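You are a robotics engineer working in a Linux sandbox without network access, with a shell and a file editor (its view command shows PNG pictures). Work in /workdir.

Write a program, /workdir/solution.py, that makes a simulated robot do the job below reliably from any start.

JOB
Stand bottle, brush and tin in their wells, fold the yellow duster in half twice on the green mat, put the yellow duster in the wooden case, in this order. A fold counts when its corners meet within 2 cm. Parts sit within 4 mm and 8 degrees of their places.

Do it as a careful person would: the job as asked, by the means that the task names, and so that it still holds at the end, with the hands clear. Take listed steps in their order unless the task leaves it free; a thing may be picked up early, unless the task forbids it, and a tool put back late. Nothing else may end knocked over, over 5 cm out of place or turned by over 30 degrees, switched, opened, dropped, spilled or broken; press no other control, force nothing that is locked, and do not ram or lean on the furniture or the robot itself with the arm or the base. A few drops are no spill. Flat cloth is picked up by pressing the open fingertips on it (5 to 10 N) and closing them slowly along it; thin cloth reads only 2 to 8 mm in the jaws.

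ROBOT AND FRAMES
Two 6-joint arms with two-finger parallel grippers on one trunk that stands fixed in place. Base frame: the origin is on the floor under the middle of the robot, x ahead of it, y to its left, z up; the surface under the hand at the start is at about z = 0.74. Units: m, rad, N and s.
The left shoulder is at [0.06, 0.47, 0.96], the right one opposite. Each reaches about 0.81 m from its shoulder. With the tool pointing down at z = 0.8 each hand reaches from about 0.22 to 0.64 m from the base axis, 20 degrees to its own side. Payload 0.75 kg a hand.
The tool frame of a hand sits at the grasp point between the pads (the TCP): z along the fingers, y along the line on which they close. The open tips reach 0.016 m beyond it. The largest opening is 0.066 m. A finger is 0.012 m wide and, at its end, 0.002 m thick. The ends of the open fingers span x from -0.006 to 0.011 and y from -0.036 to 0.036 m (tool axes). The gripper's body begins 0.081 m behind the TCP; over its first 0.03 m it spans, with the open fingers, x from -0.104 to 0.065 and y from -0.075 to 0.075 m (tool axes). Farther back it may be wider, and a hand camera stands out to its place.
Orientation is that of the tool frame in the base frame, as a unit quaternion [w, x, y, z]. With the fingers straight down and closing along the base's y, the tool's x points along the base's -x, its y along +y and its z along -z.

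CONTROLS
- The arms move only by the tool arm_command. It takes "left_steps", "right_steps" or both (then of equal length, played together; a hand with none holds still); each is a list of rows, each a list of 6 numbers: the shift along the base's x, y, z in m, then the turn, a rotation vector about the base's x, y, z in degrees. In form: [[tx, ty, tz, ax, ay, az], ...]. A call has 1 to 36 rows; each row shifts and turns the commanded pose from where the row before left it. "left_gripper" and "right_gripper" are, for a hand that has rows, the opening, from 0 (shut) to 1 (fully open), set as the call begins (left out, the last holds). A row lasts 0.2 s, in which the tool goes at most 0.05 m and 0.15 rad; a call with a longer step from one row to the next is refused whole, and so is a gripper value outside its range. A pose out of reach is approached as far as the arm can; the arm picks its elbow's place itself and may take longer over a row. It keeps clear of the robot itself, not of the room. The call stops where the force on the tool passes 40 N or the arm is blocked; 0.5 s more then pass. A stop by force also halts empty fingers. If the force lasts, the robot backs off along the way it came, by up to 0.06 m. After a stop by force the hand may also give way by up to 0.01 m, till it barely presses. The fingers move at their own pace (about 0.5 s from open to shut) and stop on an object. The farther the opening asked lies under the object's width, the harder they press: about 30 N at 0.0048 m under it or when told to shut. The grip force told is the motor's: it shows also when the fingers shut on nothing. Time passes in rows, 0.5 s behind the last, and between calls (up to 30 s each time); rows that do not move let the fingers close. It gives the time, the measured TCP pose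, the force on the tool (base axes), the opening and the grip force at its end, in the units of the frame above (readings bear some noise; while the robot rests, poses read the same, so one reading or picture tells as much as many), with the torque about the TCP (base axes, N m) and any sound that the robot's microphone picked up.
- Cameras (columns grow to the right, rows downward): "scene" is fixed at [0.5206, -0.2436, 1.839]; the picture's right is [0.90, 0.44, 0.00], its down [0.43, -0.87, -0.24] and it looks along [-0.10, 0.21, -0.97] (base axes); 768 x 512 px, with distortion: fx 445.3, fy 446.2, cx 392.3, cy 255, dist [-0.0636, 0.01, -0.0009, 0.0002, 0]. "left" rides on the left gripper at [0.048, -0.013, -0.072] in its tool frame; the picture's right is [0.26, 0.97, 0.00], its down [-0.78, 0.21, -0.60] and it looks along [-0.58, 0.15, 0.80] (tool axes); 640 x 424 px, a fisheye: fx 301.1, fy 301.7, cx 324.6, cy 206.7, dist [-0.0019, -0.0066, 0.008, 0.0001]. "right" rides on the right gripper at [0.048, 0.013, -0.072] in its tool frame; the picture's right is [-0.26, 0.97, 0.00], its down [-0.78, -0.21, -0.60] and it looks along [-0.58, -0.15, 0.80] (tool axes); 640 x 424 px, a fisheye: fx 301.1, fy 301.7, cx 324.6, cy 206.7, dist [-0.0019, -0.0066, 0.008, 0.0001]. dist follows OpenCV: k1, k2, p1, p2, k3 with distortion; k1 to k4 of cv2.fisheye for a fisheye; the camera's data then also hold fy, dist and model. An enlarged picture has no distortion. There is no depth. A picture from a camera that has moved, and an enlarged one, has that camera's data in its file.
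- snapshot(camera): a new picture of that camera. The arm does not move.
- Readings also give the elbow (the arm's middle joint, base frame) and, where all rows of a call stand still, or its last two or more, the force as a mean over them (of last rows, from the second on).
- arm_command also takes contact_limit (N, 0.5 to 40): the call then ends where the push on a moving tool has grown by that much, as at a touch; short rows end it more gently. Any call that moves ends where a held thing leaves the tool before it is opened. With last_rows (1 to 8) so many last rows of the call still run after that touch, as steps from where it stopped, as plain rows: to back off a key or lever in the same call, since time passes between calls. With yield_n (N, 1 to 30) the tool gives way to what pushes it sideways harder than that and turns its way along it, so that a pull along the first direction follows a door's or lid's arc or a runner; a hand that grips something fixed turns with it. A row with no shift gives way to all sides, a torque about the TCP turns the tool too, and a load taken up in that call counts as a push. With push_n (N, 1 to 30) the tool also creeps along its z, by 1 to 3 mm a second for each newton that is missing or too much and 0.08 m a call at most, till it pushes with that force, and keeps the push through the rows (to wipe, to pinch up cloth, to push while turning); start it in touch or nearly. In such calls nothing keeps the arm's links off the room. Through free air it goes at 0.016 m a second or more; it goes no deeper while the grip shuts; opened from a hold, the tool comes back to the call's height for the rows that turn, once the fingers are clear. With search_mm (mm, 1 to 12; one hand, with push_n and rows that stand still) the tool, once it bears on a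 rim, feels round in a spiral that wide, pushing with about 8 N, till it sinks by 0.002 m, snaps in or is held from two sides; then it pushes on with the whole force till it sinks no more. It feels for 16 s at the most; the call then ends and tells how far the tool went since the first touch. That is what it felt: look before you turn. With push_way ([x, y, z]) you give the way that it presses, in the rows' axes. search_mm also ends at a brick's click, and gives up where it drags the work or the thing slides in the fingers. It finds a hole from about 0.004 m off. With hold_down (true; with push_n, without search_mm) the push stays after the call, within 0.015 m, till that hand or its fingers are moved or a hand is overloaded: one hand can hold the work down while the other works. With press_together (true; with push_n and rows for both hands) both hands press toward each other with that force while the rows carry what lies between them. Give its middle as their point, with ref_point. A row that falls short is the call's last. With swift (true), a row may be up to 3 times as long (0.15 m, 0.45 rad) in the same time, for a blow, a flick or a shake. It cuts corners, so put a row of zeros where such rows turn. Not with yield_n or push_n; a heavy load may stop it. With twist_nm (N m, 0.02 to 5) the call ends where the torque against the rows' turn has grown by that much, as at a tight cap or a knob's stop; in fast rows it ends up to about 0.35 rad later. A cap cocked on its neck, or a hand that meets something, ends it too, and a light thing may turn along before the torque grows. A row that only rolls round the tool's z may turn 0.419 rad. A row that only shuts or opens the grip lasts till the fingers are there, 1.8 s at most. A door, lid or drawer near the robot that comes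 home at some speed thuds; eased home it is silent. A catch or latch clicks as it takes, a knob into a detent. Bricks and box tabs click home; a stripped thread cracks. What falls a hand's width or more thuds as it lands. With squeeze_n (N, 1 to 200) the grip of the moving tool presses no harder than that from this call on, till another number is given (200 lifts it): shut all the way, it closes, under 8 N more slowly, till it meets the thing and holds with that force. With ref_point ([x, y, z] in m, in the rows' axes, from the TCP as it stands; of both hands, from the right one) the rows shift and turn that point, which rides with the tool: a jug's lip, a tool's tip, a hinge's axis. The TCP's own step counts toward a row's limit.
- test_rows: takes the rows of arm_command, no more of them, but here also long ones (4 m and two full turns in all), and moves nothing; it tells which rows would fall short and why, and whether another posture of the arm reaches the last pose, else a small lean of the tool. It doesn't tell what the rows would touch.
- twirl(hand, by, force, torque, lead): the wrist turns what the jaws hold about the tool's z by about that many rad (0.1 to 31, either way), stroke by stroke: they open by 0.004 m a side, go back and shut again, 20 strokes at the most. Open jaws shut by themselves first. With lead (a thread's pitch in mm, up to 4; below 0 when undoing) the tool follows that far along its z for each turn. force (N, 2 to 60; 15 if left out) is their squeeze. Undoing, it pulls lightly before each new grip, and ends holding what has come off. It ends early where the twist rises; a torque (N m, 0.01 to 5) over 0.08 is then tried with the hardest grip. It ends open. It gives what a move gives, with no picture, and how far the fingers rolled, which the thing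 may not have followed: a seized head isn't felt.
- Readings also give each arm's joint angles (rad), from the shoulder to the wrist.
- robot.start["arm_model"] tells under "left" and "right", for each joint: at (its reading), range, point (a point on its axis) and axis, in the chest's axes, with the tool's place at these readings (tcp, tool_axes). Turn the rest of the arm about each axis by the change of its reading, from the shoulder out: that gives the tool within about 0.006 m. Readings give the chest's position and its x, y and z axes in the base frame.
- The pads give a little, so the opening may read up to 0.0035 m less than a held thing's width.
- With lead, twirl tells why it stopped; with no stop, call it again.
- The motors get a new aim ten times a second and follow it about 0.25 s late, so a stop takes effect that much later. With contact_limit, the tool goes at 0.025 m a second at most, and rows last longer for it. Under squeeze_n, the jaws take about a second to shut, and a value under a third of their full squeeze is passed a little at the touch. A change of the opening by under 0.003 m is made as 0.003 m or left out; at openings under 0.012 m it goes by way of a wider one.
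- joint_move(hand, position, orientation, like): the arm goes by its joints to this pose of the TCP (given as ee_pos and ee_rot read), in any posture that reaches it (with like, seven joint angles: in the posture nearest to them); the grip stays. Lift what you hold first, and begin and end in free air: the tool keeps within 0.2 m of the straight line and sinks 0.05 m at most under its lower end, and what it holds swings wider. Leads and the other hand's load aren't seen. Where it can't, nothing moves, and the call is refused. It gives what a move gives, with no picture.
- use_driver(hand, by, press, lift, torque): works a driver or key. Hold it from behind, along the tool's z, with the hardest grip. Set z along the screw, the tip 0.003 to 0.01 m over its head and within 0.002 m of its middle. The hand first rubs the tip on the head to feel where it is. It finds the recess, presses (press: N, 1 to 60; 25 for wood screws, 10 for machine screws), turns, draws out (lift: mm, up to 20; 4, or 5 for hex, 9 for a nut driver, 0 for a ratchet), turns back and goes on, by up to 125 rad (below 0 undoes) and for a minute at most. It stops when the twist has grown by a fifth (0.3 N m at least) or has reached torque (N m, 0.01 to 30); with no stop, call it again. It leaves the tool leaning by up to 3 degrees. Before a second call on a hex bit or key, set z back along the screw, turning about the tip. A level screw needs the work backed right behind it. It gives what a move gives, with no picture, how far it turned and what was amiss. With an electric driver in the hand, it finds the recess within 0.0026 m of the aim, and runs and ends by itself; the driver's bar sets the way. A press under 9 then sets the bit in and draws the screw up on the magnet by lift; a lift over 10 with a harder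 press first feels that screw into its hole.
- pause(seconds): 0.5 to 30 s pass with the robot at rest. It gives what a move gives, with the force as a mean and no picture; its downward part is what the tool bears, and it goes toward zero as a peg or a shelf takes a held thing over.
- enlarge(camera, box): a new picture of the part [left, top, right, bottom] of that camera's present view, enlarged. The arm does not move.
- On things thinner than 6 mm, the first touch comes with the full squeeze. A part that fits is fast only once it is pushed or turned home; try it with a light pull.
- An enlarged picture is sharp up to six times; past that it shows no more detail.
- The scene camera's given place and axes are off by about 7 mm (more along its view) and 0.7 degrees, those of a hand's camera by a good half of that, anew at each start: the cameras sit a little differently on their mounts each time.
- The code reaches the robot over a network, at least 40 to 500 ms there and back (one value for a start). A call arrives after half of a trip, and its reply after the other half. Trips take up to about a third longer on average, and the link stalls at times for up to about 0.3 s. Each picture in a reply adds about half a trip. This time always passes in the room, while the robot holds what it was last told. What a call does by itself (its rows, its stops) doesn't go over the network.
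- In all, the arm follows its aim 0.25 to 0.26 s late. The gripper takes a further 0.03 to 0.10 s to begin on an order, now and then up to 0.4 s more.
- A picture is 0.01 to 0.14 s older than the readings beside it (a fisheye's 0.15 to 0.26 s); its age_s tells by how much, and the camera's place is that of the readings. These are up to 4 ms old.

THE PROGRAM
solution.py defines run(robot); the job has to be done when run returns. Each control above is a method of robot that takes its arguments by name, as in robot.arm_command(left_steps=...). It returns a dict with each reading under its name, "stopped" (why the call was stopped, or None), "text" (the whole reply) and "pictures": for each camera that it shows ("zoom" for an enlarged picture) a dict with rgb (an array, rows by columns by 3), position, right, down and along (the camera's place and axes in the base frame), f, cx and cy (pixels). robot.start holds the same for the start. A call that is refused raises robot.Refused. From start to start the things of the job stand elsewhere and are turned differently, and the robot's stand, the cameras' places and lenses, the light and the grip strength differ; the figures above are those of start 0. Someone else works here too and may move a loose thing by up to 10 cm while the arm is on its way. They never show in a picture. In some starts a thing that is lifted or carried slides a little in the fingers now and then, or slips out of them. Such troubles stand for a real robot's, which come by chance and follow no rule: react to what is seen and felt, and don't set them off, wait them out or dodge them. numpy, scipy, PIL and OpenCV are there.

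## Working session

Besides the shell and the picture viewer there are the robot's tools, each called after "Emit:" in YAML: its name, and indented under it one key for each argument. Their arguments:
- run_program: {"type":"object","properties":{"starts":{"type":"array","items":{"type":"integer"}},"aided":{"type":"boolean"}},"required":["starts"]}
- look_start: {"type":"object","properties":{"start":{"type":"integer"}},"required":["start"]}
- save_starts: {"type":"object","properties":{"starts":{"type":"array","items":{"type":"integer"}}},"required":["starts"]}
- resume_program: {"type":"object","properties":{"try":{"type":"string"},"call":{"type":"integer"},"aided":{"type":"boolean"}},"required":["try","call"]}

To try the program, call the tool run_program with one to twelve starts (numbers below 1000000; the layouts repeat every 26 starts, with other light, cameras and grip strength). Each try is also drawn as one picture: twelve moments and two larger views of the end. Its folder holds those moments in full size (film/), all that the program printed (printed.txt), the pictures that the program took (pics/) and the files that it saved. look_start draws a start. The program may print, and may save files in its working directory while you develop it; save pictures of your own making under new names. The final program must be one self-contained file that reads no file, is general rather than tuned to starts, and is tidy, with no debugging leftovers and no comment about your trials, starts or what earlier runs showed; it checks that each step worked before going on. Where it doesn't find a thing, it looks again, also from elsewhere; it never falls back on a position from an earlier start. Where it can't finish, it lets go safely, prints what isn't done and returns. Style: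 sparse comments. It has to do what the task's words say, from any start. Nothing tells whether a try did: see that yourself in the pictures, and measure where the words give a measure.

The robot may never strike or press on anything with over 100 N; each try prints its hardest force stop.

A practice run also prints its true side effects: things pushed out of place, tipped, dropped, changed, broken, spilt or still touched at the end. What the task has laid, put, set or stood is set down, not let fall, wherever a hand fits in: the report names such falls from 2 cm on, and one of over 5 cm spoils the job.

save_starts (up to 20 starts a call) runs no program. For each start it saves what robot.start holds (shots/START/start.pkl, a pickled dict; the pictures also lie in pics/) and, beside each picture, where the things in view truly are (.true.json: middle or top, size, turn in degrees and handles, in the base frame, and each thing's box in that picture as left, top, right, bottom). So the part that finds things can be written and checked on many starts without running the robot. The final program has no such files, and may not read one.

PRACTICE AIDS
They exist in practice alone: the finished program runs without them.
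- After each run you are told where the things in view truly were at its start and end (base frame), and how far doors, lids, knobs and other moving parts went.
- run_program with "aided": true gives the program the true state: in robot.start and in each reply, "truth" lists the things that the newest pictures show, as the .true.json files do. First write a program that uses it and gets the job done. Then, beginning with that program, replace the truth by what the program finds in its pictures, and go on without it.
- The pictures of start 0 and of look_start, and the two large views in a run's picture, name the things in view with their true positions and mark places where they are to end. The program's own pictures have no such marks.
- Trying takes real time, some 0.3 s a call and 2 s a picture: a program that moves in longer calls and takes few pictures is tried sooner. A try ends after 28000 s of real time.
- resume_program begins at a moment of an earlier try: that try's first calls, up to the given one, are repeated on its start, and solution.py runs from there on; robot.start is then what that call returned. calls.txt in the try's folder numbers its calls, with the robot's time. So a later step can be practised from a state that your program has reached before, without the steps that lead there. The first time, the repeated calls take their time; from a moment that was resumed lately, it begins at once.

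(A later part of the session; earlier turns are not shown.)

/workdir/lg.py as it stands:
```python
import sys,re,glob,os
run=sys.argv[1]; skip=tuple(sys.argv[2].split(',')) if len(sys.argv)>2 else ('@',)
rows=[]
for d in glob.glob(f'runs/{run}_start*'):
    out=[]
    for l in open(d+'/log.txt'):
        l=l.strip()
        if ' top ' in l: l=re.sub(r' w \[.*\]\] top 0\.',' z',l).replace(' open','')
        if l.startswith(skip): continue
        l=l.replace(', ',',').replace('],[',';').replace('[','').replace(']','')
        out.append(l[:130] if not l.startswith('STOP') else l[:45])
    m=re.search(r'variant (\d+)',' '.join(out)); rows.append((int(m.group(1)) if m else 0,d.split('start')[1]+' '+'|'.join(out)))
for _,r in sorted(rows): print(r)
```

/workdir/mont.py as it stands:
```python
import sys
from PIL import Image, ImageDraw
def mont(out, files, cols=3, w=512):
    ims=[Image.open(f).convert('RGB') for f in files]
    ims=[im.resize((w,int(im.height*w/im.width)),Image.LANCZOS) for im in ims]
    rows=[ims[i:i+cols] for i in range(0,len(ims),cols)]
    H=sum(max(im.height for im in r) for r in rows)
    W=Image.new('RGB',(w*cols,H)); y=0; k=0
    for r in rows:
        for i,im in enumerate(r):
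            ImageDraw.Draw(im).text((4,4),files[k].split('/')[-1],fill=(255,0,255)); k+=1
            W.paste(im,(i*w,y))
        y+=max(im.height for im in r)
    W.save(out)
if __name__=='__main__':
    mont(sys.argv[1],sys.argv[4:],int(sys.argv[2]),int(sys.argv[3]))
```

Emit:
run_program:
  starts: [2,8,10,3,13,22,28,34,36,29,39,48]
  aided: true

```text
start 2: the program ran to its end; ended at 108 s after 63 calls; force stops 0; side effects: none; picture: runs/026_start2/film.png
truly, at the start (base frame, m): fluid bottle middle [0.62, 0.411, 0.782], turned -1.0 degrees; record brush middle [0.516, 0.405, 0.759], turned -2.0 degrees; putty tin middle [0.314, 0.382, 0.757], turned -145.0 degrees; yellow duster middle [0.555, -0.097, 0.74], its own corners [[0.384, 0.004, 0.741], [0.474, -0.271, 0.741], [0.717, -0.196, 0.741], [0.627, 0.078, 0.743]], 100% lying open; green mat top [0.435, 0.07, 0.74], turned 90.0 degrees; wooden case top [0.496, 0.21, 0.745], turned -90.0 degrees
truly, at the end (base frame, m): fluid bottle middle [0.62, 0.411, 0.782], turned -1.0 degrees; record brush middle [0.493, 0.449, 0.759], turned 0.0 degrees; putty tin middle [0.308, 0.385, 0.757], turned -138.0 degrees; yellow duster middle [0.431, 0.041, 0.747], its own corners [[0.431, 0.136, 0.742], [0.478, 0.114, 0.773], [0.287, -0.003, 0.741], [0.459, 0.137, 0.741]], 37% lying open; green mat top [0.435, 0.07, 0.74], turned 90.0 degrees; wooden case top [0.428, 0.33, 0.745], turned -90.0 degrees; switch spacer middle [0.475, -0.568, 0.807], turned -90.0 degrees; switch spacer middle [0.475, -0.568, 0.783], turned -90.0 degrees; green wafer middle [0.475, -0.6, 0.795], turned -90.0 degrees; switch spacer middle [0.475, -0.632, 0.807], turned -90.0 degrees; selector base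 middle [0.475, -0.6, 0.8], turned -90.0 degrees; scrap tray middle [0.49, -0.4, 0.752], turned -90.0 degrees; wooden case middle [0.457, 0.329, 0.755], turned -90.0 degrees; new wafer middle [0.45, -0.795, 0.765], turned -90.0 degrees; burnt wafer middle [0.61, -0.61, 0.743], turned -98.0 degrees; scale plate middle [0.545, -0.795, 0.764], turned -90.0 degrees

start 8: the program ran to its end; ended at 101 s after 63 calls; force stops 0; side effects: none; picture: runs/026_start8/film.png
truly, at the start (base frame, m): fluid bottle middle [0.702, 0.256, 0.782], turned 22.0 degrees; record brush middle [0.578, 0.409, 0.759], turned -168.0 degrees; putty tin middle [0.467, 0.426, 0.757], turned 88.0 degrees; yellow duster middle [0.501, -0.119, 0.74], its own corners [[0.337, -0.006, 0.741], [0.408, -0.287, 0.741], [0.655, -0.23, 0.741], [0.584, 0.051, 0.743]], 100% lying open; green mat top [0.435, 0.07, 0.74], turned 90.0 degrees; wooden case top [0.496, 0.21, 0.745], turned -90.0 degrees; wooden case middle [0.525, 0.21, 0.755], turned -90.0 degrees
truly, at the end (base frame, m): fluid bottle middle [0.702, 0.256, 0.782], turned 22.0 degrees; record brush middle [0.566, 0.441, 0.759], turned 179.0 degrees; putty tin middle [0.463, 0.448, 0.757], turned 76.0 degrees; yellow duster middle [0.487, 0.038, 0.746], its own corners [[0.484, 0.134, 0.743], [0.526, 0.111, 0.754], [0.511, 0.11, 0.762], [0.492, 0.133, 0.741]], 29% lying open; green mat top [0.435, 0.07, 0.74], turned 90.0 degrees; wooden case top [0.432, 0.324, 0.745], turned -91.0 degrees; switch spacer middle [0.475, -0.568, 0.807], turned -90.0 degrees; green wafer middle [0.475, -0.6, 0.795], turned -90.0 degrees; selector base middle [0.475, -0.6, 0.8], turned -90.0 degrees; scrap tray middle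 [0.49, -0.4, 0.752], turned -90.0 degrees; wooden case middle [0.461, 0.324, 0.755], turned -91.0 degrees; new wafer middle [0.45, -0.795, 0.765], turned -90.0 degrees; burnt wafer middle [0.61, -0.61, 0.743], turned -98.0 degrees; scale plate middle [0.545, -0.795, 0.764], turned -90.0 degrees

start 10: the program ran to its end; ended at 113 s after 63 calls; force stops 0; side effects: none; picture: runs/026_start10/film.png
truly, at the start (base frame, m): fluid bottle middle [0.644, 0.43, 0.782], turned 54.0 degrees; record brush middle [0.479, 0.422, 0.759], turned 15.0 degrees; putty tin middle [0.575, 0.385, 0.757], turned -39.0 degrees; yellow duster middle [0.55, -0.104, 0.74], its own corners [[0.44, 0.063, 0.741], [0.401, -0.224, 0.741], [0.651, -0.264, 0.741], [0.691, 0.022, 0.743]], 100% lying open; green mat top [0.435, 0.07, 0.74], turned 90.0 degrees; wooden case top [0.496, 0.21, 0.745], turned -90.0 degrees; wooden case middle [0.525, 0.21, 0.755], turned -90.0 degrees
truly, at the end (base frame, m): fluid bottle middle [0.644, 0.43, 0.782], turned 54.0 degrees; record brush middle [0.475, 0.439, 0.759], turned -1.0 degrees; putty tin middle [0.561, 0.443, 0.757], turned -94.0 degrees; yellow duster middle [0.41, -0.009, 0.742], its own corners [[0.466, 0.138, 0.745], [0.273, -0.065, 0.741], [0.268, -0.07, 0.741], [0.462, 0.13, 0.741]], 53% lying open; green mat top [0.435, 0.07, 0.74], turned 90.0 degrees; wooden case top [0.431, 0.32, 0.745], turned -91.0 degrees; switch spacer middle [0.475, -0.568, 0.807], turned -90.0 degrees; switch spacer middle [0.475, -0.568, 0.783], turned -90.0 degrees; green wafer middle [0.475, -0.6, 0.795], turned -90.0 degrees; switch spacer middle [0.475, -0.632, 0.807], turned -90.0 degrees; selector base middle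 [0.475, -0.6, 0.8], turned -90.0 degrees; scrap tray middle [0.49, -0.4, 0.752], turned -90.0 degrees; wooden case middle [0.46, 0.32, 0.755], turned -91.0 degrees; new wafer middle [0.45, -0.795, 0.765], turned -90.0 degrees; burnt wafer middle [0.61, -0.61, 0.743], turned -98.0 degrees; scale plate middle [0.545, -0.795, 0.764], turned -90.0 degrees

start 3: the program ran to its end; ended at 149 s after 74 calls; force stops 0; side effects: none; picture: runs/026_start3/film.png
truly, at the start (base frame, m): fluid bottle middle [0.598, 0.371, 0.782], turned 158.0 degrees; record brush middle [0.685, 0.352, 0.759], turned 141.0 degrees; putty tin middle [0.308, 0.308, 0.757], turned 151.0 degrees; yellow duster middle [0.498, -0.175, 0.74], its own corners [[0.372, -0.02, 0.741], [0.362, -0.309, 0.741], [0.615, -0.323, 0.741], [0.625, -0.035, 0.743]], 100% lying open; green mat top [0.435, 0.02, 0.74], turned 90.0 degrees; wooden case top [0.496, 0.16, 0.745], turned -90.0 degrees
truly, at the end (base frame, m): fluid bottle middle [0.587, 0.438, 0.782], turned 105.0 degrees; record brush middle [0.685, 0.352, 0.759], turned 141.0 degrees; putty tin middle [0.306, 0.309, 0.757], turned 153.0 degrees; yellow duster middle [0.442, 0.332, 0.758], its own corners [[0.361, 0.314, 0.748], [0.37, 0.404, 0.758], [0.362, 0.383, 0.751], [0.388, 0.306, 0.746]], 23% lying open; green mat top [0.435, 0.02, 0.74], turned 90.0 degrees; wooden case top [0.427, 0.319, 0.745], turned -91.0 degrees; switch spacer middle [0.475, -0.618, 0.807], turned -90.0 degrees; switch spacer middle [0.475, -0.618, 0.783], turned -90.0 degrees; green wafer middle [0.475, -0.65, 0.795], turned -90.0 degrees; switch spacer middle [0.475, -0.682, 0.807], turned -90.0 degrees; scrap tray middle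 [0.49, -0.45, 0.752], turned -90.0 degrees; selector base middle [0.475, -0.65, 0.8], turned -90.0 degrees; switch spacer middle [0.475, -0.682, 0.783], turned -90.0 degrees; wooden case middle [0.456, 0.319, 0.755], turned -91.0 degrees; burnt wafer middle [0.61, -0.66, 0.743], turned -98.0 degrees; new wafer middle [0.45, -0.845, 0.765], turned -90.0 degrees

start 13: the program ran to its end; ended at 180 s after 83 calls; force stops 0; side effects: none; picture: runs/026_start13/film.png
truly, at the start (base frame, m): fluid bottle middle [0.661, 0.303, 0.782], turned -94.0 degrees; record brush middle [0.467, 0.367, 0.759], turned -27.0 degrees; putty tin middle [0.346, 0.286, 0.757], turned -169.0 degrees; yellow duster middle [0.499, -0.167, 0.74], its own corners [[0.367, -0.018, 0.741], [0.369, -0.307, 0.741], [0.622, -0.31, 0.741], [0.62, -0.021, 0.743]], 100% lying open; green mat top [0.435, 0.02, 0.74], turned 90.0 degrees; wooden case top [0.496, 0.16, 0.745], turned -90.0 degrees; wooden case middle [0.525, 0.16, 0.755], turned -90.0 degrees
truly, at the end (base frame, m): fluid bottle middle [0.661, 0.303, 0.782], turned -94.0 degrees; record brush middle [0.436, 0.475, 0.759], turned -21.0 degrees; putty tin middle [0.308, 0.301, 0.757], turned -121.0 degrees; yellow duster middle [0.455, 0.331, 0.759], its own corners [[0.371, 0.361, 0.746], [0.379, 0.385, 0.746], [0.365, 0.363, 0.758], [0.473, 0.338, 0.746]], 20% lying open; green mat top [0.435, 0.02, 0.74], turned 90.0 degrees; wooden case top [0.429, 0.324, 0.745], turned -90.0 degrees; switch spacer middle [0.475, -0.618, 0.807], turned -90.0 degrees; switch spacer middle [0.475, -0.618, 0.783], turned -90.0 degrees; green wafer middle [0.475, -0.65, 0.795], turned -90.0 degrees; switch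 spacer middle [0.475, -0.682, 0.807], turned -90.0 degrees; scrap tray middle [0.49, -0.45, 0.752], turned -90.0 degrees; selector base middle [0.475, -0.65, 0.8], turned -90.0 degrees; wooden case middle [0.458, 0.324, 0.755], turned -90.0 degrees; burnt wafer middle [0.61, -0.66, 0.743], turned -98.0 degrees; new wafer middle [0.45, -0.845, 0.765], turned -90.0 degrees

start 22: the program ran to its end; ended at 106 s after 59 calls; force stops 0; side effects: none; picture: runs/026_start22/film.png
truly, at the start (base frame, m): fluid bottle middle [0.701, 0.239, 0.782], turned -169.0 degrees; record brush middle [0.372, 0.361, 0.759], turned 133.0 degrees; putty tin middle [0.455, 0.34, 0.757], turned 44.0 degrees; yellow duster middle [0.549, -0.145, 0.74], its own corners [[0.435, 0.018, 0.741], [0.403, -0.27, 0.741], [0.655, -0.303, 0.741], [0.686, -0.015, 0.743]], 100% lying open; green mat top [0.435, 0.02, 0.74], turned 90.0 degrees; wooden case top [0.496, 0.16, 0.745], turned -90.0 degrees; wooden case middle [0.525, 0.16, 0.755], turned -90.0 degrees
truly, at the end (base frame, m): fluid bottle middle [0.701, 0.239, 0.782], turned -169.0 degrees; record brush middle [0.329, 0.465, 0.759], turned 147.0 degrees; putty tin middle [0.419, 0.474, 0.757], turned 24.0 degrees; yellow duster middle [0.467, 0.028, 0.748], its own corners [[0.486, 0.132, 0.744], [0.535, 0.073, 0.773], [0.327, 0.028, 0.741], [0.521, 0.12, 0.741]], 35% lying open; green mat top [0.435, 0.02, 0.74], turned 90.0 degrees; wooden case top [0.433, 0.324, 0.745], turned -91.0 degrees; green wafer middle [0.475, -0.65, 0.795], turned -90.0 degrees; scrap tray middle [0.49, -0.45, 0.752], turned -90.0 degrees; selector base middle [0.475, -0.65, 0.8], turned -90.0 degrees; wooden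 case middle [0.462, 0.324, 0.755], turned -91.0 degrees; burnt wafer middle [0.61, -0.66, 0.743], turned -98.0 degrees; new wafer middle [0.45, -0.845, 0.765], turned -90.0 degrees

start 28: the program ran to its end; ended at 145 s after 83 calls; force stops 0; side effects: none; picture: runs/026_start28/film.png
truly, at the start (base frame, m): fluid bottle middle [0.62, 0.411, 0.782], turned -1.0 degrees; record brush middle [0.516, 0.405, 0.759], turned -2.0 degrees; putty tin middle [0.314, 0.382, 0.757], turned -145.0 degrees; yellow duster middle [0.555, -0.097, 0.74], its own corners [[0.384, 0.004, 0.741], [0.474, -0.27, 0.741], [0.717, -0.196, 0.741], [0.627, 0.078, 0.743]], 100% lying open; green mat top [0.435, 0.07, 0.74], turned 90.0 degrees; wooden case top [0.496, 0.21, 0.745], turned -90.0 degrees; wooden case middle [0.525, 0.21, 0.755], turned -90.0 degrees
truly, at the end (base frame, m): fluid bottle middle [0.62, 0.411, 0.782], turned -1.0 degrees; record brush middle [0.494, 0.449, 0.759], turned 0.0 degrees; putty tin middle [0.306, 0.386, 0.757], turned -133.0 degrees; yellow duster middle [0.436, 0.342, 0.754], its own corners [[0.361, 0.374, 0.746], [0.361, 0.383, 0.763], [0.357, 0.37, 0.771], [0.38, 0.384, 0.746]], 26% lying open; green mat top [0.435, 0.07, 0.74], turned 90.0 degrees; wooden case top [0.427, 0.33, 0.745], turned -90.0 degrees; switch spacer middle [0.475, -0.568, 0.807], turned -90.0 degrees; switch spacer middle [0.475, -0.568, 0.783], turned -90.0 degrees; green wafer middle [0.475, -0.6, 0.795], turned -90.0 degrees; switch spacer middle [0.475, -0.632, 0.807], turned -90.0 degrees; switch spacer middle [0.475, -0.632, 0.783], turned -90.0 degrees; selector base middle [0.475, -0.6, 0.8], turned -90.0 degrees;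 scrap tray middle [0.49, -0.4, 0.752], turned -90.0 degrees; wooden case middle [0.456, 0.33, 0.755], turned -90.0 degrees; new wafer middle [0.45, -0.795, 0.765], turned -90.0 degrees; burnt wafer middle [0.61, -0.61, 0.743], turned -98.0 degrees

start 34: the program ran to its end; ended at 146 s after 80 calls; force stops 1, the hardest at 40 N; side effects: none; picture: runs/026_start34/film.png
truly, at the start (base frame, m): fluid bottle middle [0.702, 0.256, 0.782], turned 22.0 degrees; record brush middle [0.578, 0.409, 0.759], turned -168.0 degrees; putty tin middle [0.467, 0.426, 0.757], turned 88.0 degrees; yellow duster middle [0.501, -0.119, 0.74], its own corners [[0.337, -0.006, 0.741], [0.408, -0.287, 0.741], [0.655, -0.23, 0.741], [0.584, 0.051, 0.743]], 100% lying open; green mat top [0.435, 0.07, 0.74], turned 90.0 degrees; wooden case top [0.496, 0.21, 0.745], turned -90.0 degrees; wooden case middle [0.525, 0.21, 0.755], turned -90.0 degrees
truly, at the end (base frame, m): fluid bottle middle [0.702, 0.256, 0.782], turned 22.0 degrees; record brush middle [0.566, 0.439, 0.759], turned 179.0 degrees; putty tin middle [0.462, 0.447, 0.757], turned 72.0 degrees; yellow duster middle [0.465, 0.312, 0.765], its own corners [[0.418, 0.349, 0.746], [0.397, 0.383, 0.759], [0.389, 0.373, 0.752], [0.489, 0.297, 0.748]], 22% lying open; green mat top [0.435, 0.07, 0.74], turned 90.0 degrees; wooden case top [0.434, 0.322, 0.745], turned -91.0 degrees; switch spacer middle [0.475, -0.568, 0.807], turned -90.0 degrees; switch spacer middle [0.475, -0.568, 0.783], turned -90.0 degrees; green wafer middle [0.475, -0.6, 0.795], turned -90.0 degrees; selector base middle [0.475, -0.6, 0.8], turned -90.0 degrees; scrap tray middle [0.49, -0.4, 0.752], turned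 -90.0 degrees; wooden case middle [0.463, 0.322, 0.755], turned -91.0 degrees; new wafer middle [0.45, -0.795, 0.765], turned -90.0 degrees; burnt wafer middle [0.61, -0.61, 0.743], turned -98.0 degrees; scale plate middle [0.545, -0.795, 0.764], turned -90.0 degrees

start 36: the program ran to its end; ended at 118 s after 59 calls; force stops 0; side effects: none; picture: runs/026_start36/film.png
truly, at the start (base frame, m): fluid bottle middle [0.644, 0.43, 0.782], turned 54.0 degrees; record brush middle [0.479, 0.422, 0.759], turned 15.0 degrees; putty tin middle [0.575, 0.385, 0.757], turned -39.0 degrees; yellow duster middle [0.55, -0.104, 0.74], its own corners [[0.44, 0.063, 0.741], [0.401, -0.224, 0.741], [0.651, -0.264, 0.741], [0.691, 0.022, 0.743]], 100% lying open; green mat top [0.435, 0.07, 0.74], turned 90.0 degrees; wooden case top [0.496, 0.21, 0.745], turned -90.0 degrees; wooden case middle [0.525, 0.21, 0.755], turned -90.0 degrees
truly, at the end (base frame, m): fluid bottle middle [0.644, 0.43, 0.782], turned 54.0 degrees; record brush middle [0.475, 0.438, 0.759], turned -1.0 degrees; putty tin middle [0.564, 0.442, 0.757], turned -89.0 degrees; yellow duster middle [0.428, 0.052, 0.747], its own corners [[0.444, 0.153, 0.743], [0.455, 0.146, 0.748], [0.322, 0.08, 0.741], [0.467, 0.143, 0.741]], 35% lying open; green mat top [0.435, 0.07, 0.74], turned 90.0 degrees; wooden case top [0.428, 0.319, 0.745], turned -91.0 degrees; switch spacer middle [0.475, -0.568, 0.807], turned -90.0 degrees; switch spacer middle [0.475, -0.568, 0.783], turned -90.0 degrees; green wafer middle [0.475, -0.6, 0.795], turned -90.0 degrees; selector base middle [0.475, -0.6, 0.8], turned -90.0 degrees; scrap tray middle [0.49, -0.4, 0.752], turned -90.0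 degrees; wooden case middle [0.457, 0.319, 0.755], turned -91.0 degrees; new wafer middle [0.45, -0.795, 0.765], turned -90.0 degrees; burnt wafer middle [0.61, -0.61, 0.743], turned -98.0 degrees; scale plate middle [0.545, -0.795, 0.764], turned -90.0 degrees

start 29: the program ran to its end; ended at 111 s after 59 calls; force stops 0; side effects: none; picture: runs/026_start29/film.png
truly, at the start (base frame, m): fluid bottle middle [0.598, 0.371, 0.782], turned 158.0 degrees; record brush middle [0.685, 0.352, 0.759], turned 141.0 degrees; putty tin middle [0.308, 0.308, 0.757], turned 151.0 degrees; yellow duster middle [0.498, -0.175, 0.74], its own corners [[0.372, -0.02, 0.741], [0.362, -0.309, 0.741], [0.615, -0.323, 0.741], [0.625, -0.035, 0.743]], 100% lying open; green mat top [0.435, 0.02, 0.74], turned 90.0 degrees; wooden case top [0.496, 0.16, 0.745], turned -90.0 degrees
truly, at the end (base frame, m): fluid bottle middle [0.585, 0.444, 0.782], turned 95.0 degrees; record brush middle [0.685, 0.352, 0.759], turned 141.0 degrees; putty tin middle [0.305, 0.309, 0.757], turned 154.0 degrees; yellow duster middle [0.441, 0.024, 0.747], its own corners [[0.484, 0.129, 0.744], [0.478, 0.084, 0.757], [0.312, 0.049, 0.741], [0.491, 0.103, 0.741]], 38% lying open; green mat top [0.435, 0.02, 0.74], turned 90.0 degrees; wooden case top [0.426, 0.324, 0.745], turned -90.0 degrees; switch spacer middle [0.475, -0.618, 0.807], turned -90.0 degrees; switch spacer middle [0.475, -0.618, 0.783], turned -90.0 degrees; green wafer middle [0.475, -0.65, 0.795], turned -90.0 degrees; switch spacer middle [0.475, -0.682, 0.807], turned -90.0 degrees; scrap tray middle [0.49, -0.45, 0.752], turned -90.0 degrees; wooden case middle [0.455, 0.324, 0.755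], turned -90.0 degrees; selector base middle [0.475, -0.65, 0.8], turned -90.0 degrees; burnt wafer middle [0.61, -0.66, 0.743], turned -98.0 degrees; new wafer middle [0.45, -0.845, 0.765], turned -90.0 degrees

start 39: the program ran to its end; ended at 101 s after 59 calls; force stops 0; side effects: none; picture: runs/026_start39/film.png
truly, at the start (base frame, m): fluid bottle middle [0.661, 0.303, 0.782], turned -94.0 degrees; record brush middle [0.467, 0.367, 0.759], turned -27.0 degrees; putty tin middle [0.346, 0.286, 0.757], turned -169.0 degrees; yellow duster middle [0.499, -0.167, 0.74], its own corners [[0.367, -0.018, 0.741], [0.369, -0.307, 0.741], [0.622, -0.31, 0.741], [0.62, -0.021, 0.743]], 100% lying open; green mat top [0.435, 0.02, 0.74], turned 90.0 degrees; wooden case top [0.496, 0.16, 0.745], turned -90.0 degrees; wooden case middle [0.525, 0.16, 0.755], turned -90.0 degrees
truly, at the end (base frame, m): fluid bottle middle [0.661, 0.303, 0.782], turned -94.0 degrees; record brush middle [0.436, 0.472, 0.759], turned -24.0 degrees; putty tin middle [0.308, 0.303, 0.757], turned -114.0 degrees; yellow duster middle [0.452, 0.043, 0.747], its own corners [[0.452, 0.136, 0.742], [0.467, 0.128, 0.755], [0.43, 0.088, 0.767], [0.459, 0.135, 0.741]], 27% lying open; green mat top [0.435, 0.02, 0.74], turned 90.0 degrees; wooden case top [0.43, 0.324, 0.745], turned -90.0 degrees; switch spacer middle [0.475, -0.618, 0.807], turned -90.0 degrees; switch spacer middle [0.475, -0.618, 0.783], turned -90.0 degrees; green wafer middle [0.475, -0.65, 0.795], turned -90.0 degrees; switch spacer middle [0.475, -0.682, 0.807], turned -90.0 degrees; scrap tray middle [0.49, -0.45, 0.752], turned -90.0 degrees; selector base middle [0.475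, -0.65, 0.8], turned -90.0 degrees; wooden case middle [0.459, 0.324, 0.755], turned -90.0 degrees; burnt wafer middle [0.61, -0.66, 0.743], turned -98.0 degrees; new wafer middle [0.45, -0.845, 0.765], turned -90.0 degrees

start 48: the program ran to its end; ended at 134 s after 74 calls; force stops 0; side effects: none; picture: runs/026_start48/film.png
truly, at the start (base frame, m): fluid bottle middle [0.701, 0.239, 0.782], turned -169.0 degrees; record brush middle [0.372, 0.361, 0.759], turned 133.0 degrees; putty tin middle [0.455, 0.34, 0.757], turned 44.0 degrees; yellow duster middle [0.549, -0.145, 0.74], its own corners [[0.435, 0.018, 0.741], [0.403, -0.27, 0.741], [0.655, -0.303, 0.741], [0.686, -0.015, 0.743]], 100% lying open; green mat top [0.435, 0.02, 0.74], turned 90.0 degrees; wooden case top [0.496, 0.16, 0.745], turned -90.0 degrees; wooden case middle [0.525, 0.16, 0.755], turned -90.0 degrees
truly, at the end (base frame, m): fluid bottle middle [0.701, 0.239, 0.782], turned -169.0 degrees; record brush middle [0.338, 0.472, 0.759], turned 125.0 degrees; putty tin middle [0.418, 0.473, 0.757], turned 22.0 degrees; yellow duster middle [0.476, 0.292, 0.759], its own corners [[0.492, 0.218, 0.741], [0.409, 0.399, 0.765], [0.4, 0.359, 0.754], [0.435, 0.186, 0.743]], 36% lying open; green mat top [0.435, 0.02, 0.74], turned 90.0 degrees; wooden case top [0.43, 0.325, 0.745], turned -91.0 degrees; switch spacer middle [0.475, -0.618, 0.807], turned -90.0 degrees; switch spacer middle [0.475, -0.618, 0.783], turned -90.0 degrees; green wafer middle [0.475, -0.65, 0.795], turned -90.0 degrees; switch spacer middle [0.475, -0.682, 0.807], turned -90.0 degrees; scrap tray middle [0.49, -0.45, 0.752], turned -90.0 degrees; selector base middle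 [0.475, -0.65, 0.8], turned -90.0 degrees; switch spacer middle [0.475, -0.682, 0.783], turned -90.0 degrees; wooden case middle [0.459, 0.324, 0.755], turned -91.0 degrees; new wafer middle [0.45, -0.845, 0.765], turned -90.0 degrees
```

```bash
cd /workdir; python3 lg.py 026 "FOLD1,w [,tail,hang"; f=""; for s in 2 8 10 3 13 22 28 34 36 29 39 48; do f="$f $(ls runs/026_start$s/pics/*zoom.png | sed -n 4p)"; done;  python3 mont.py v/a.png 4 400 $f
```

```text
2 variant 0|e1 6,-1,4;16,-1,2|tips 4.2 4.5|etake 4.8,3.7;5.1,4.2;4.7,4.0;5.1,4.7;10.9,10.8 0.0017 23.0|z 3,118,1,1|FOLD2 z776 0.37 AD 28 BC 226 max 226|e2 -18,21,1;-6,-29,32;-217,45,0
8 variant 1|e1 -6,-6,1;14,2,1|tips 0.7 1.5|etake 1.9,0.3;2.1,0.6;1.7,0.3;1.0,0.1;1.2,0.9 0.0043 27.0|z 3,97,86,1|FOLD2 z772 0.29 AD 8 BC 17 max 49|e2 -5,6,2;9,-39,13;-2,-30,21
10 variant 2|e1 -6,2,4;8,-2,0|tips 3.5 3.5|etake 4.1,2.8;10.5,9.8;5.7,4.9;4.7,4.4;4.5,4.5 0.0 8.0|z 5,1,1,1|FOLD2 z757 0.53 AD 10 BC 7 max 287|e2 9,2,4;-271,8,0;-279,8,0
3 variant 3|e1 -2,-2,10;11,0,4|w 0.0026|z 10,98,89,1|FOLD2 z772 0.25 AD 8 BC 20 max 49|e2 0,3,7;18,-35,29;6,-24,17|tips 0.5 2.7|etake 3.3,0.1;3.0,0.2;3.5,0.4;3.5,1.4;10.6,9.7 0.0063 45.0|z4 40,90,83,1|CASE z788 0.23 AD 28 BC 24 max 100
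13 variant 4|e1 -6,-1,3;5,1,5|tips 3.1 3.7|etake 3.6,2.4;3.5,2.5;3.5,2.3;3.5,3.1;3.4,3.3 0.0021 20.0|z 4,92,76,1|FOLD2 z78 0.27 AD 8 BC 16 max 39|e2 -2,8,2;13,-27,7;-2,-22,4|tips 0.4 2.8|etake 3.5,0.3;3.3,0.4;3.8,0.7;5.6,4.0;7.8,7.4 0.0029 32.0|z4 36,49,62,1|CASE z8 0.2 AD 105 BC 29 max 112
22 variant 5|e1 -28,-21,2;16,-12,4|tips 4.7 4.9|etake 5.1,4.0;8.0,6.8;6.1,5.1;5.5,5.1;4.7,4.6 0.0029 30.0|z 3,107,1,1|FOLD2 z773 0.35 AD 37 BC 215 max 215|e2 -19,32,3;-20,-45,32;-207,56,0
28 variant 6|e1 -1,2,6;12,4,1|tips 3.  3.3|etake 3.8,3.1;3.7,2.5;3.8,2.6;3.6,3.0;3.6,3.2 0.0058 18.0|z 6,124,102,1|FOLD2 z782 0.26 AD 10 BC 12 max 23|e2 -2,9,4;6,-12,8;1,-5,16|tips -0.1  3. |etake 3.7,-0.1;3.9,0.2;4.1,0.4;2.6,0.5;11.9,11.3 0.0029 29.0|z4 59,73,81,59|CASE z787 0.26 AD 21 BC 16 max 37
34 variant 7|retry right 0.0598 3.0,0.3,-1.7|e1 1,-1,2;17,-3,2|w 0.0031|z 3,105,111,1|FOLD2 z774 0.27 AD 2 BC 22 max 44|e2 0,0,2;-20,-36,15;1,-33,12|tips 1.9 3.9|etake 4.4,1.7;4.3,2.0;4.0,1.5;3.8,1.8;3.9,3.0 0.0068 36.0|z4 54,74,56,1|CASE z826 0.22 AD 88 BC 15 max 126
36 variant 8|e1 -15,-4,1;-4,2,9|tips 1.3 1.9|etake 2.1,0.8;2.0,0.8;2.4,1.4;12.2,11.8;6.5,6.4 0.0016 23.0|z 3,129,1,1|FOLD2 z772 0.35 AD 25 BC 149 max 158|e2 -9,24,2;-6,11,7;-146,62,0
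29 variant 9|e1 -1,10,9;15,7,8|tips -0.7  0.5|etake 1.3,-1.0;2.9,0.8;2.2,0.2;1.9,0.9;0.9,0.7 0.0017 27.0|z 9,128,1,1|FOLD2 z775 0.38 AD 27 BC 170 max 190|e2 10,25,3;-22,-7,16;-175,67,0
39 variant 10|e1 9,6,3;6,10,1|tips 3.3 3.7|etake 3.5,2.7;3.7,2.8;3.6,2.5;4.0,3.4;3.8,3.6 0.0021 10.0|z 3,107,93,1|FOLD2 z775 0.27 AD 7 BC 56 max 61|e2 -4,6,1;0,-11,14;-54,-9,26
48 variant 11|e1 -16,-11,4;11,1,4|w 0.004|z 6,114,110,1|FOLD2 z788 0.23 AD 17 BC 22 max 37|e2 -7,15,4;2,-7,32;10,3,14|tips 1.8 2.1|etake 2.9,1.6;2.7,1.8;2.8,2.0;3.2,2.6;3.1,2.8 0.0065 35.0|z4 1,52,28,1|CASE z781 0.36 AD 65 BC 42 max 216
```

View /workdir/v/a.png

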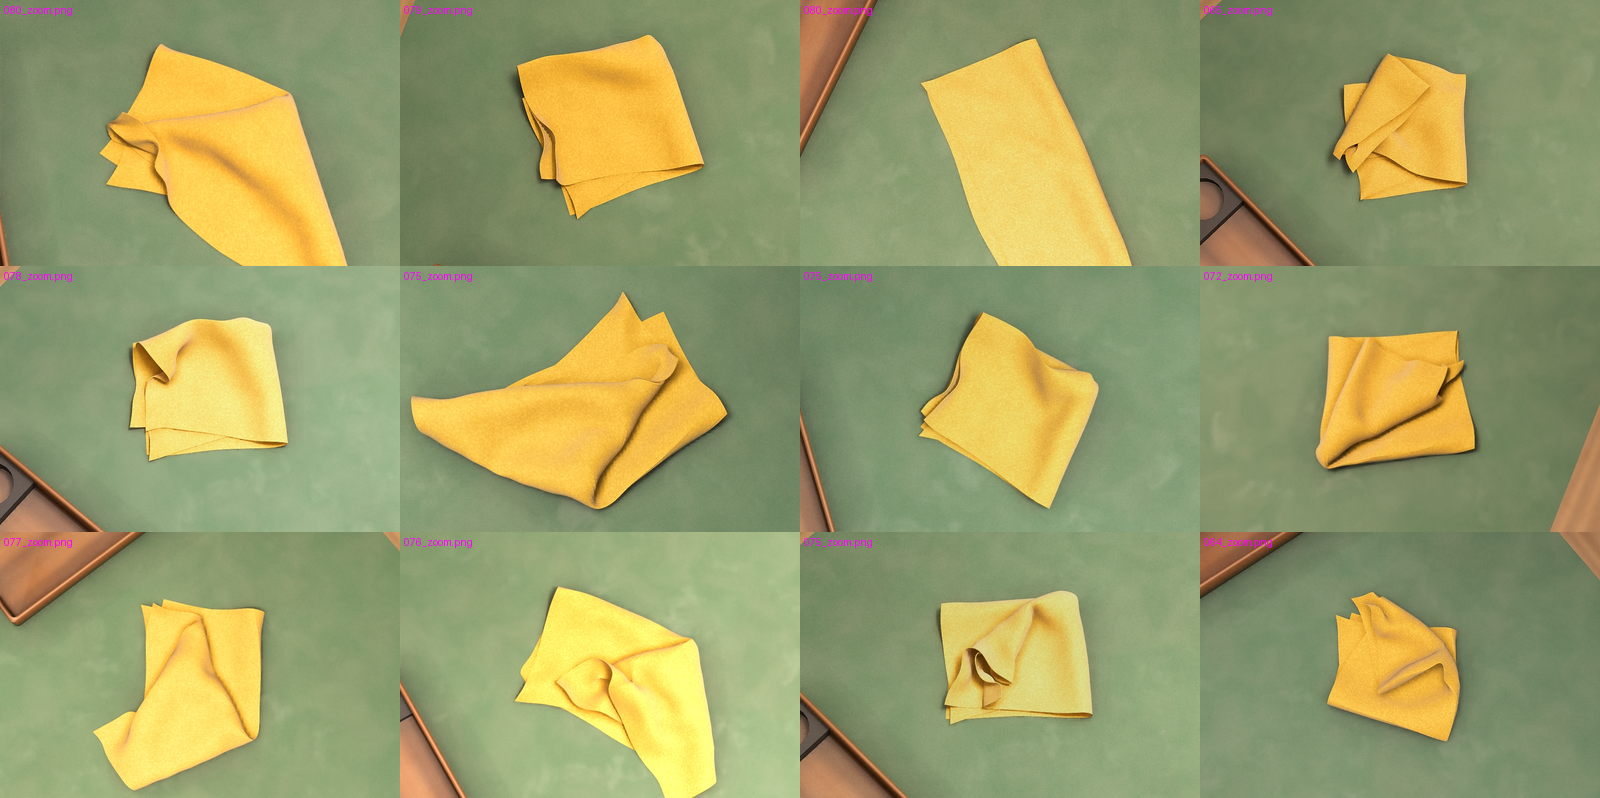

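```bash
cd /workdir; cat > crop.py <<'E'
import sys,cv2,numpy as np
cols=int(sys.argv[1]); w=int(sys.argv[2]); x0,y0,x1,y1=map(int,sys.argv[3].split(',')); ims=[]
for f in sys.argv[4:]:
    im=cv2.imread(f)[y0:y1,x0:x1]; im=((im/255.)**.65*255).astype(np.uint8); im=cv2.resize(im,(w,int(w*(y1-y0)/(x1-x0))),interpolation=cv2.INTER_CUBIC)
    cv2.putText(im,f.split('start')[-1].replace('/pics/',' ')[:-4],(3,12),0,.42,(255,0,255),1); ims.append(im)
while len(ims)%cols: ims.append(ims[0]*0)
cv2.imwrite('v/a.png',np.vstack([np.hstack(ims[i:i+cols]) for i in range(0,len(ims),cols)]))
E
p(){ ls runs/026_start$1/pics/*left.png | sed -n $2p; }; python3 crop.py 6 310 150,0,490,240 $(p 8 6,9) $(p 8 11,12) $(p 2 6,9) $(p 10 7,8)  $(p 28 7,8) $(p 13 7,8) $(p 39 7,8)
```

```text
(no output)
```

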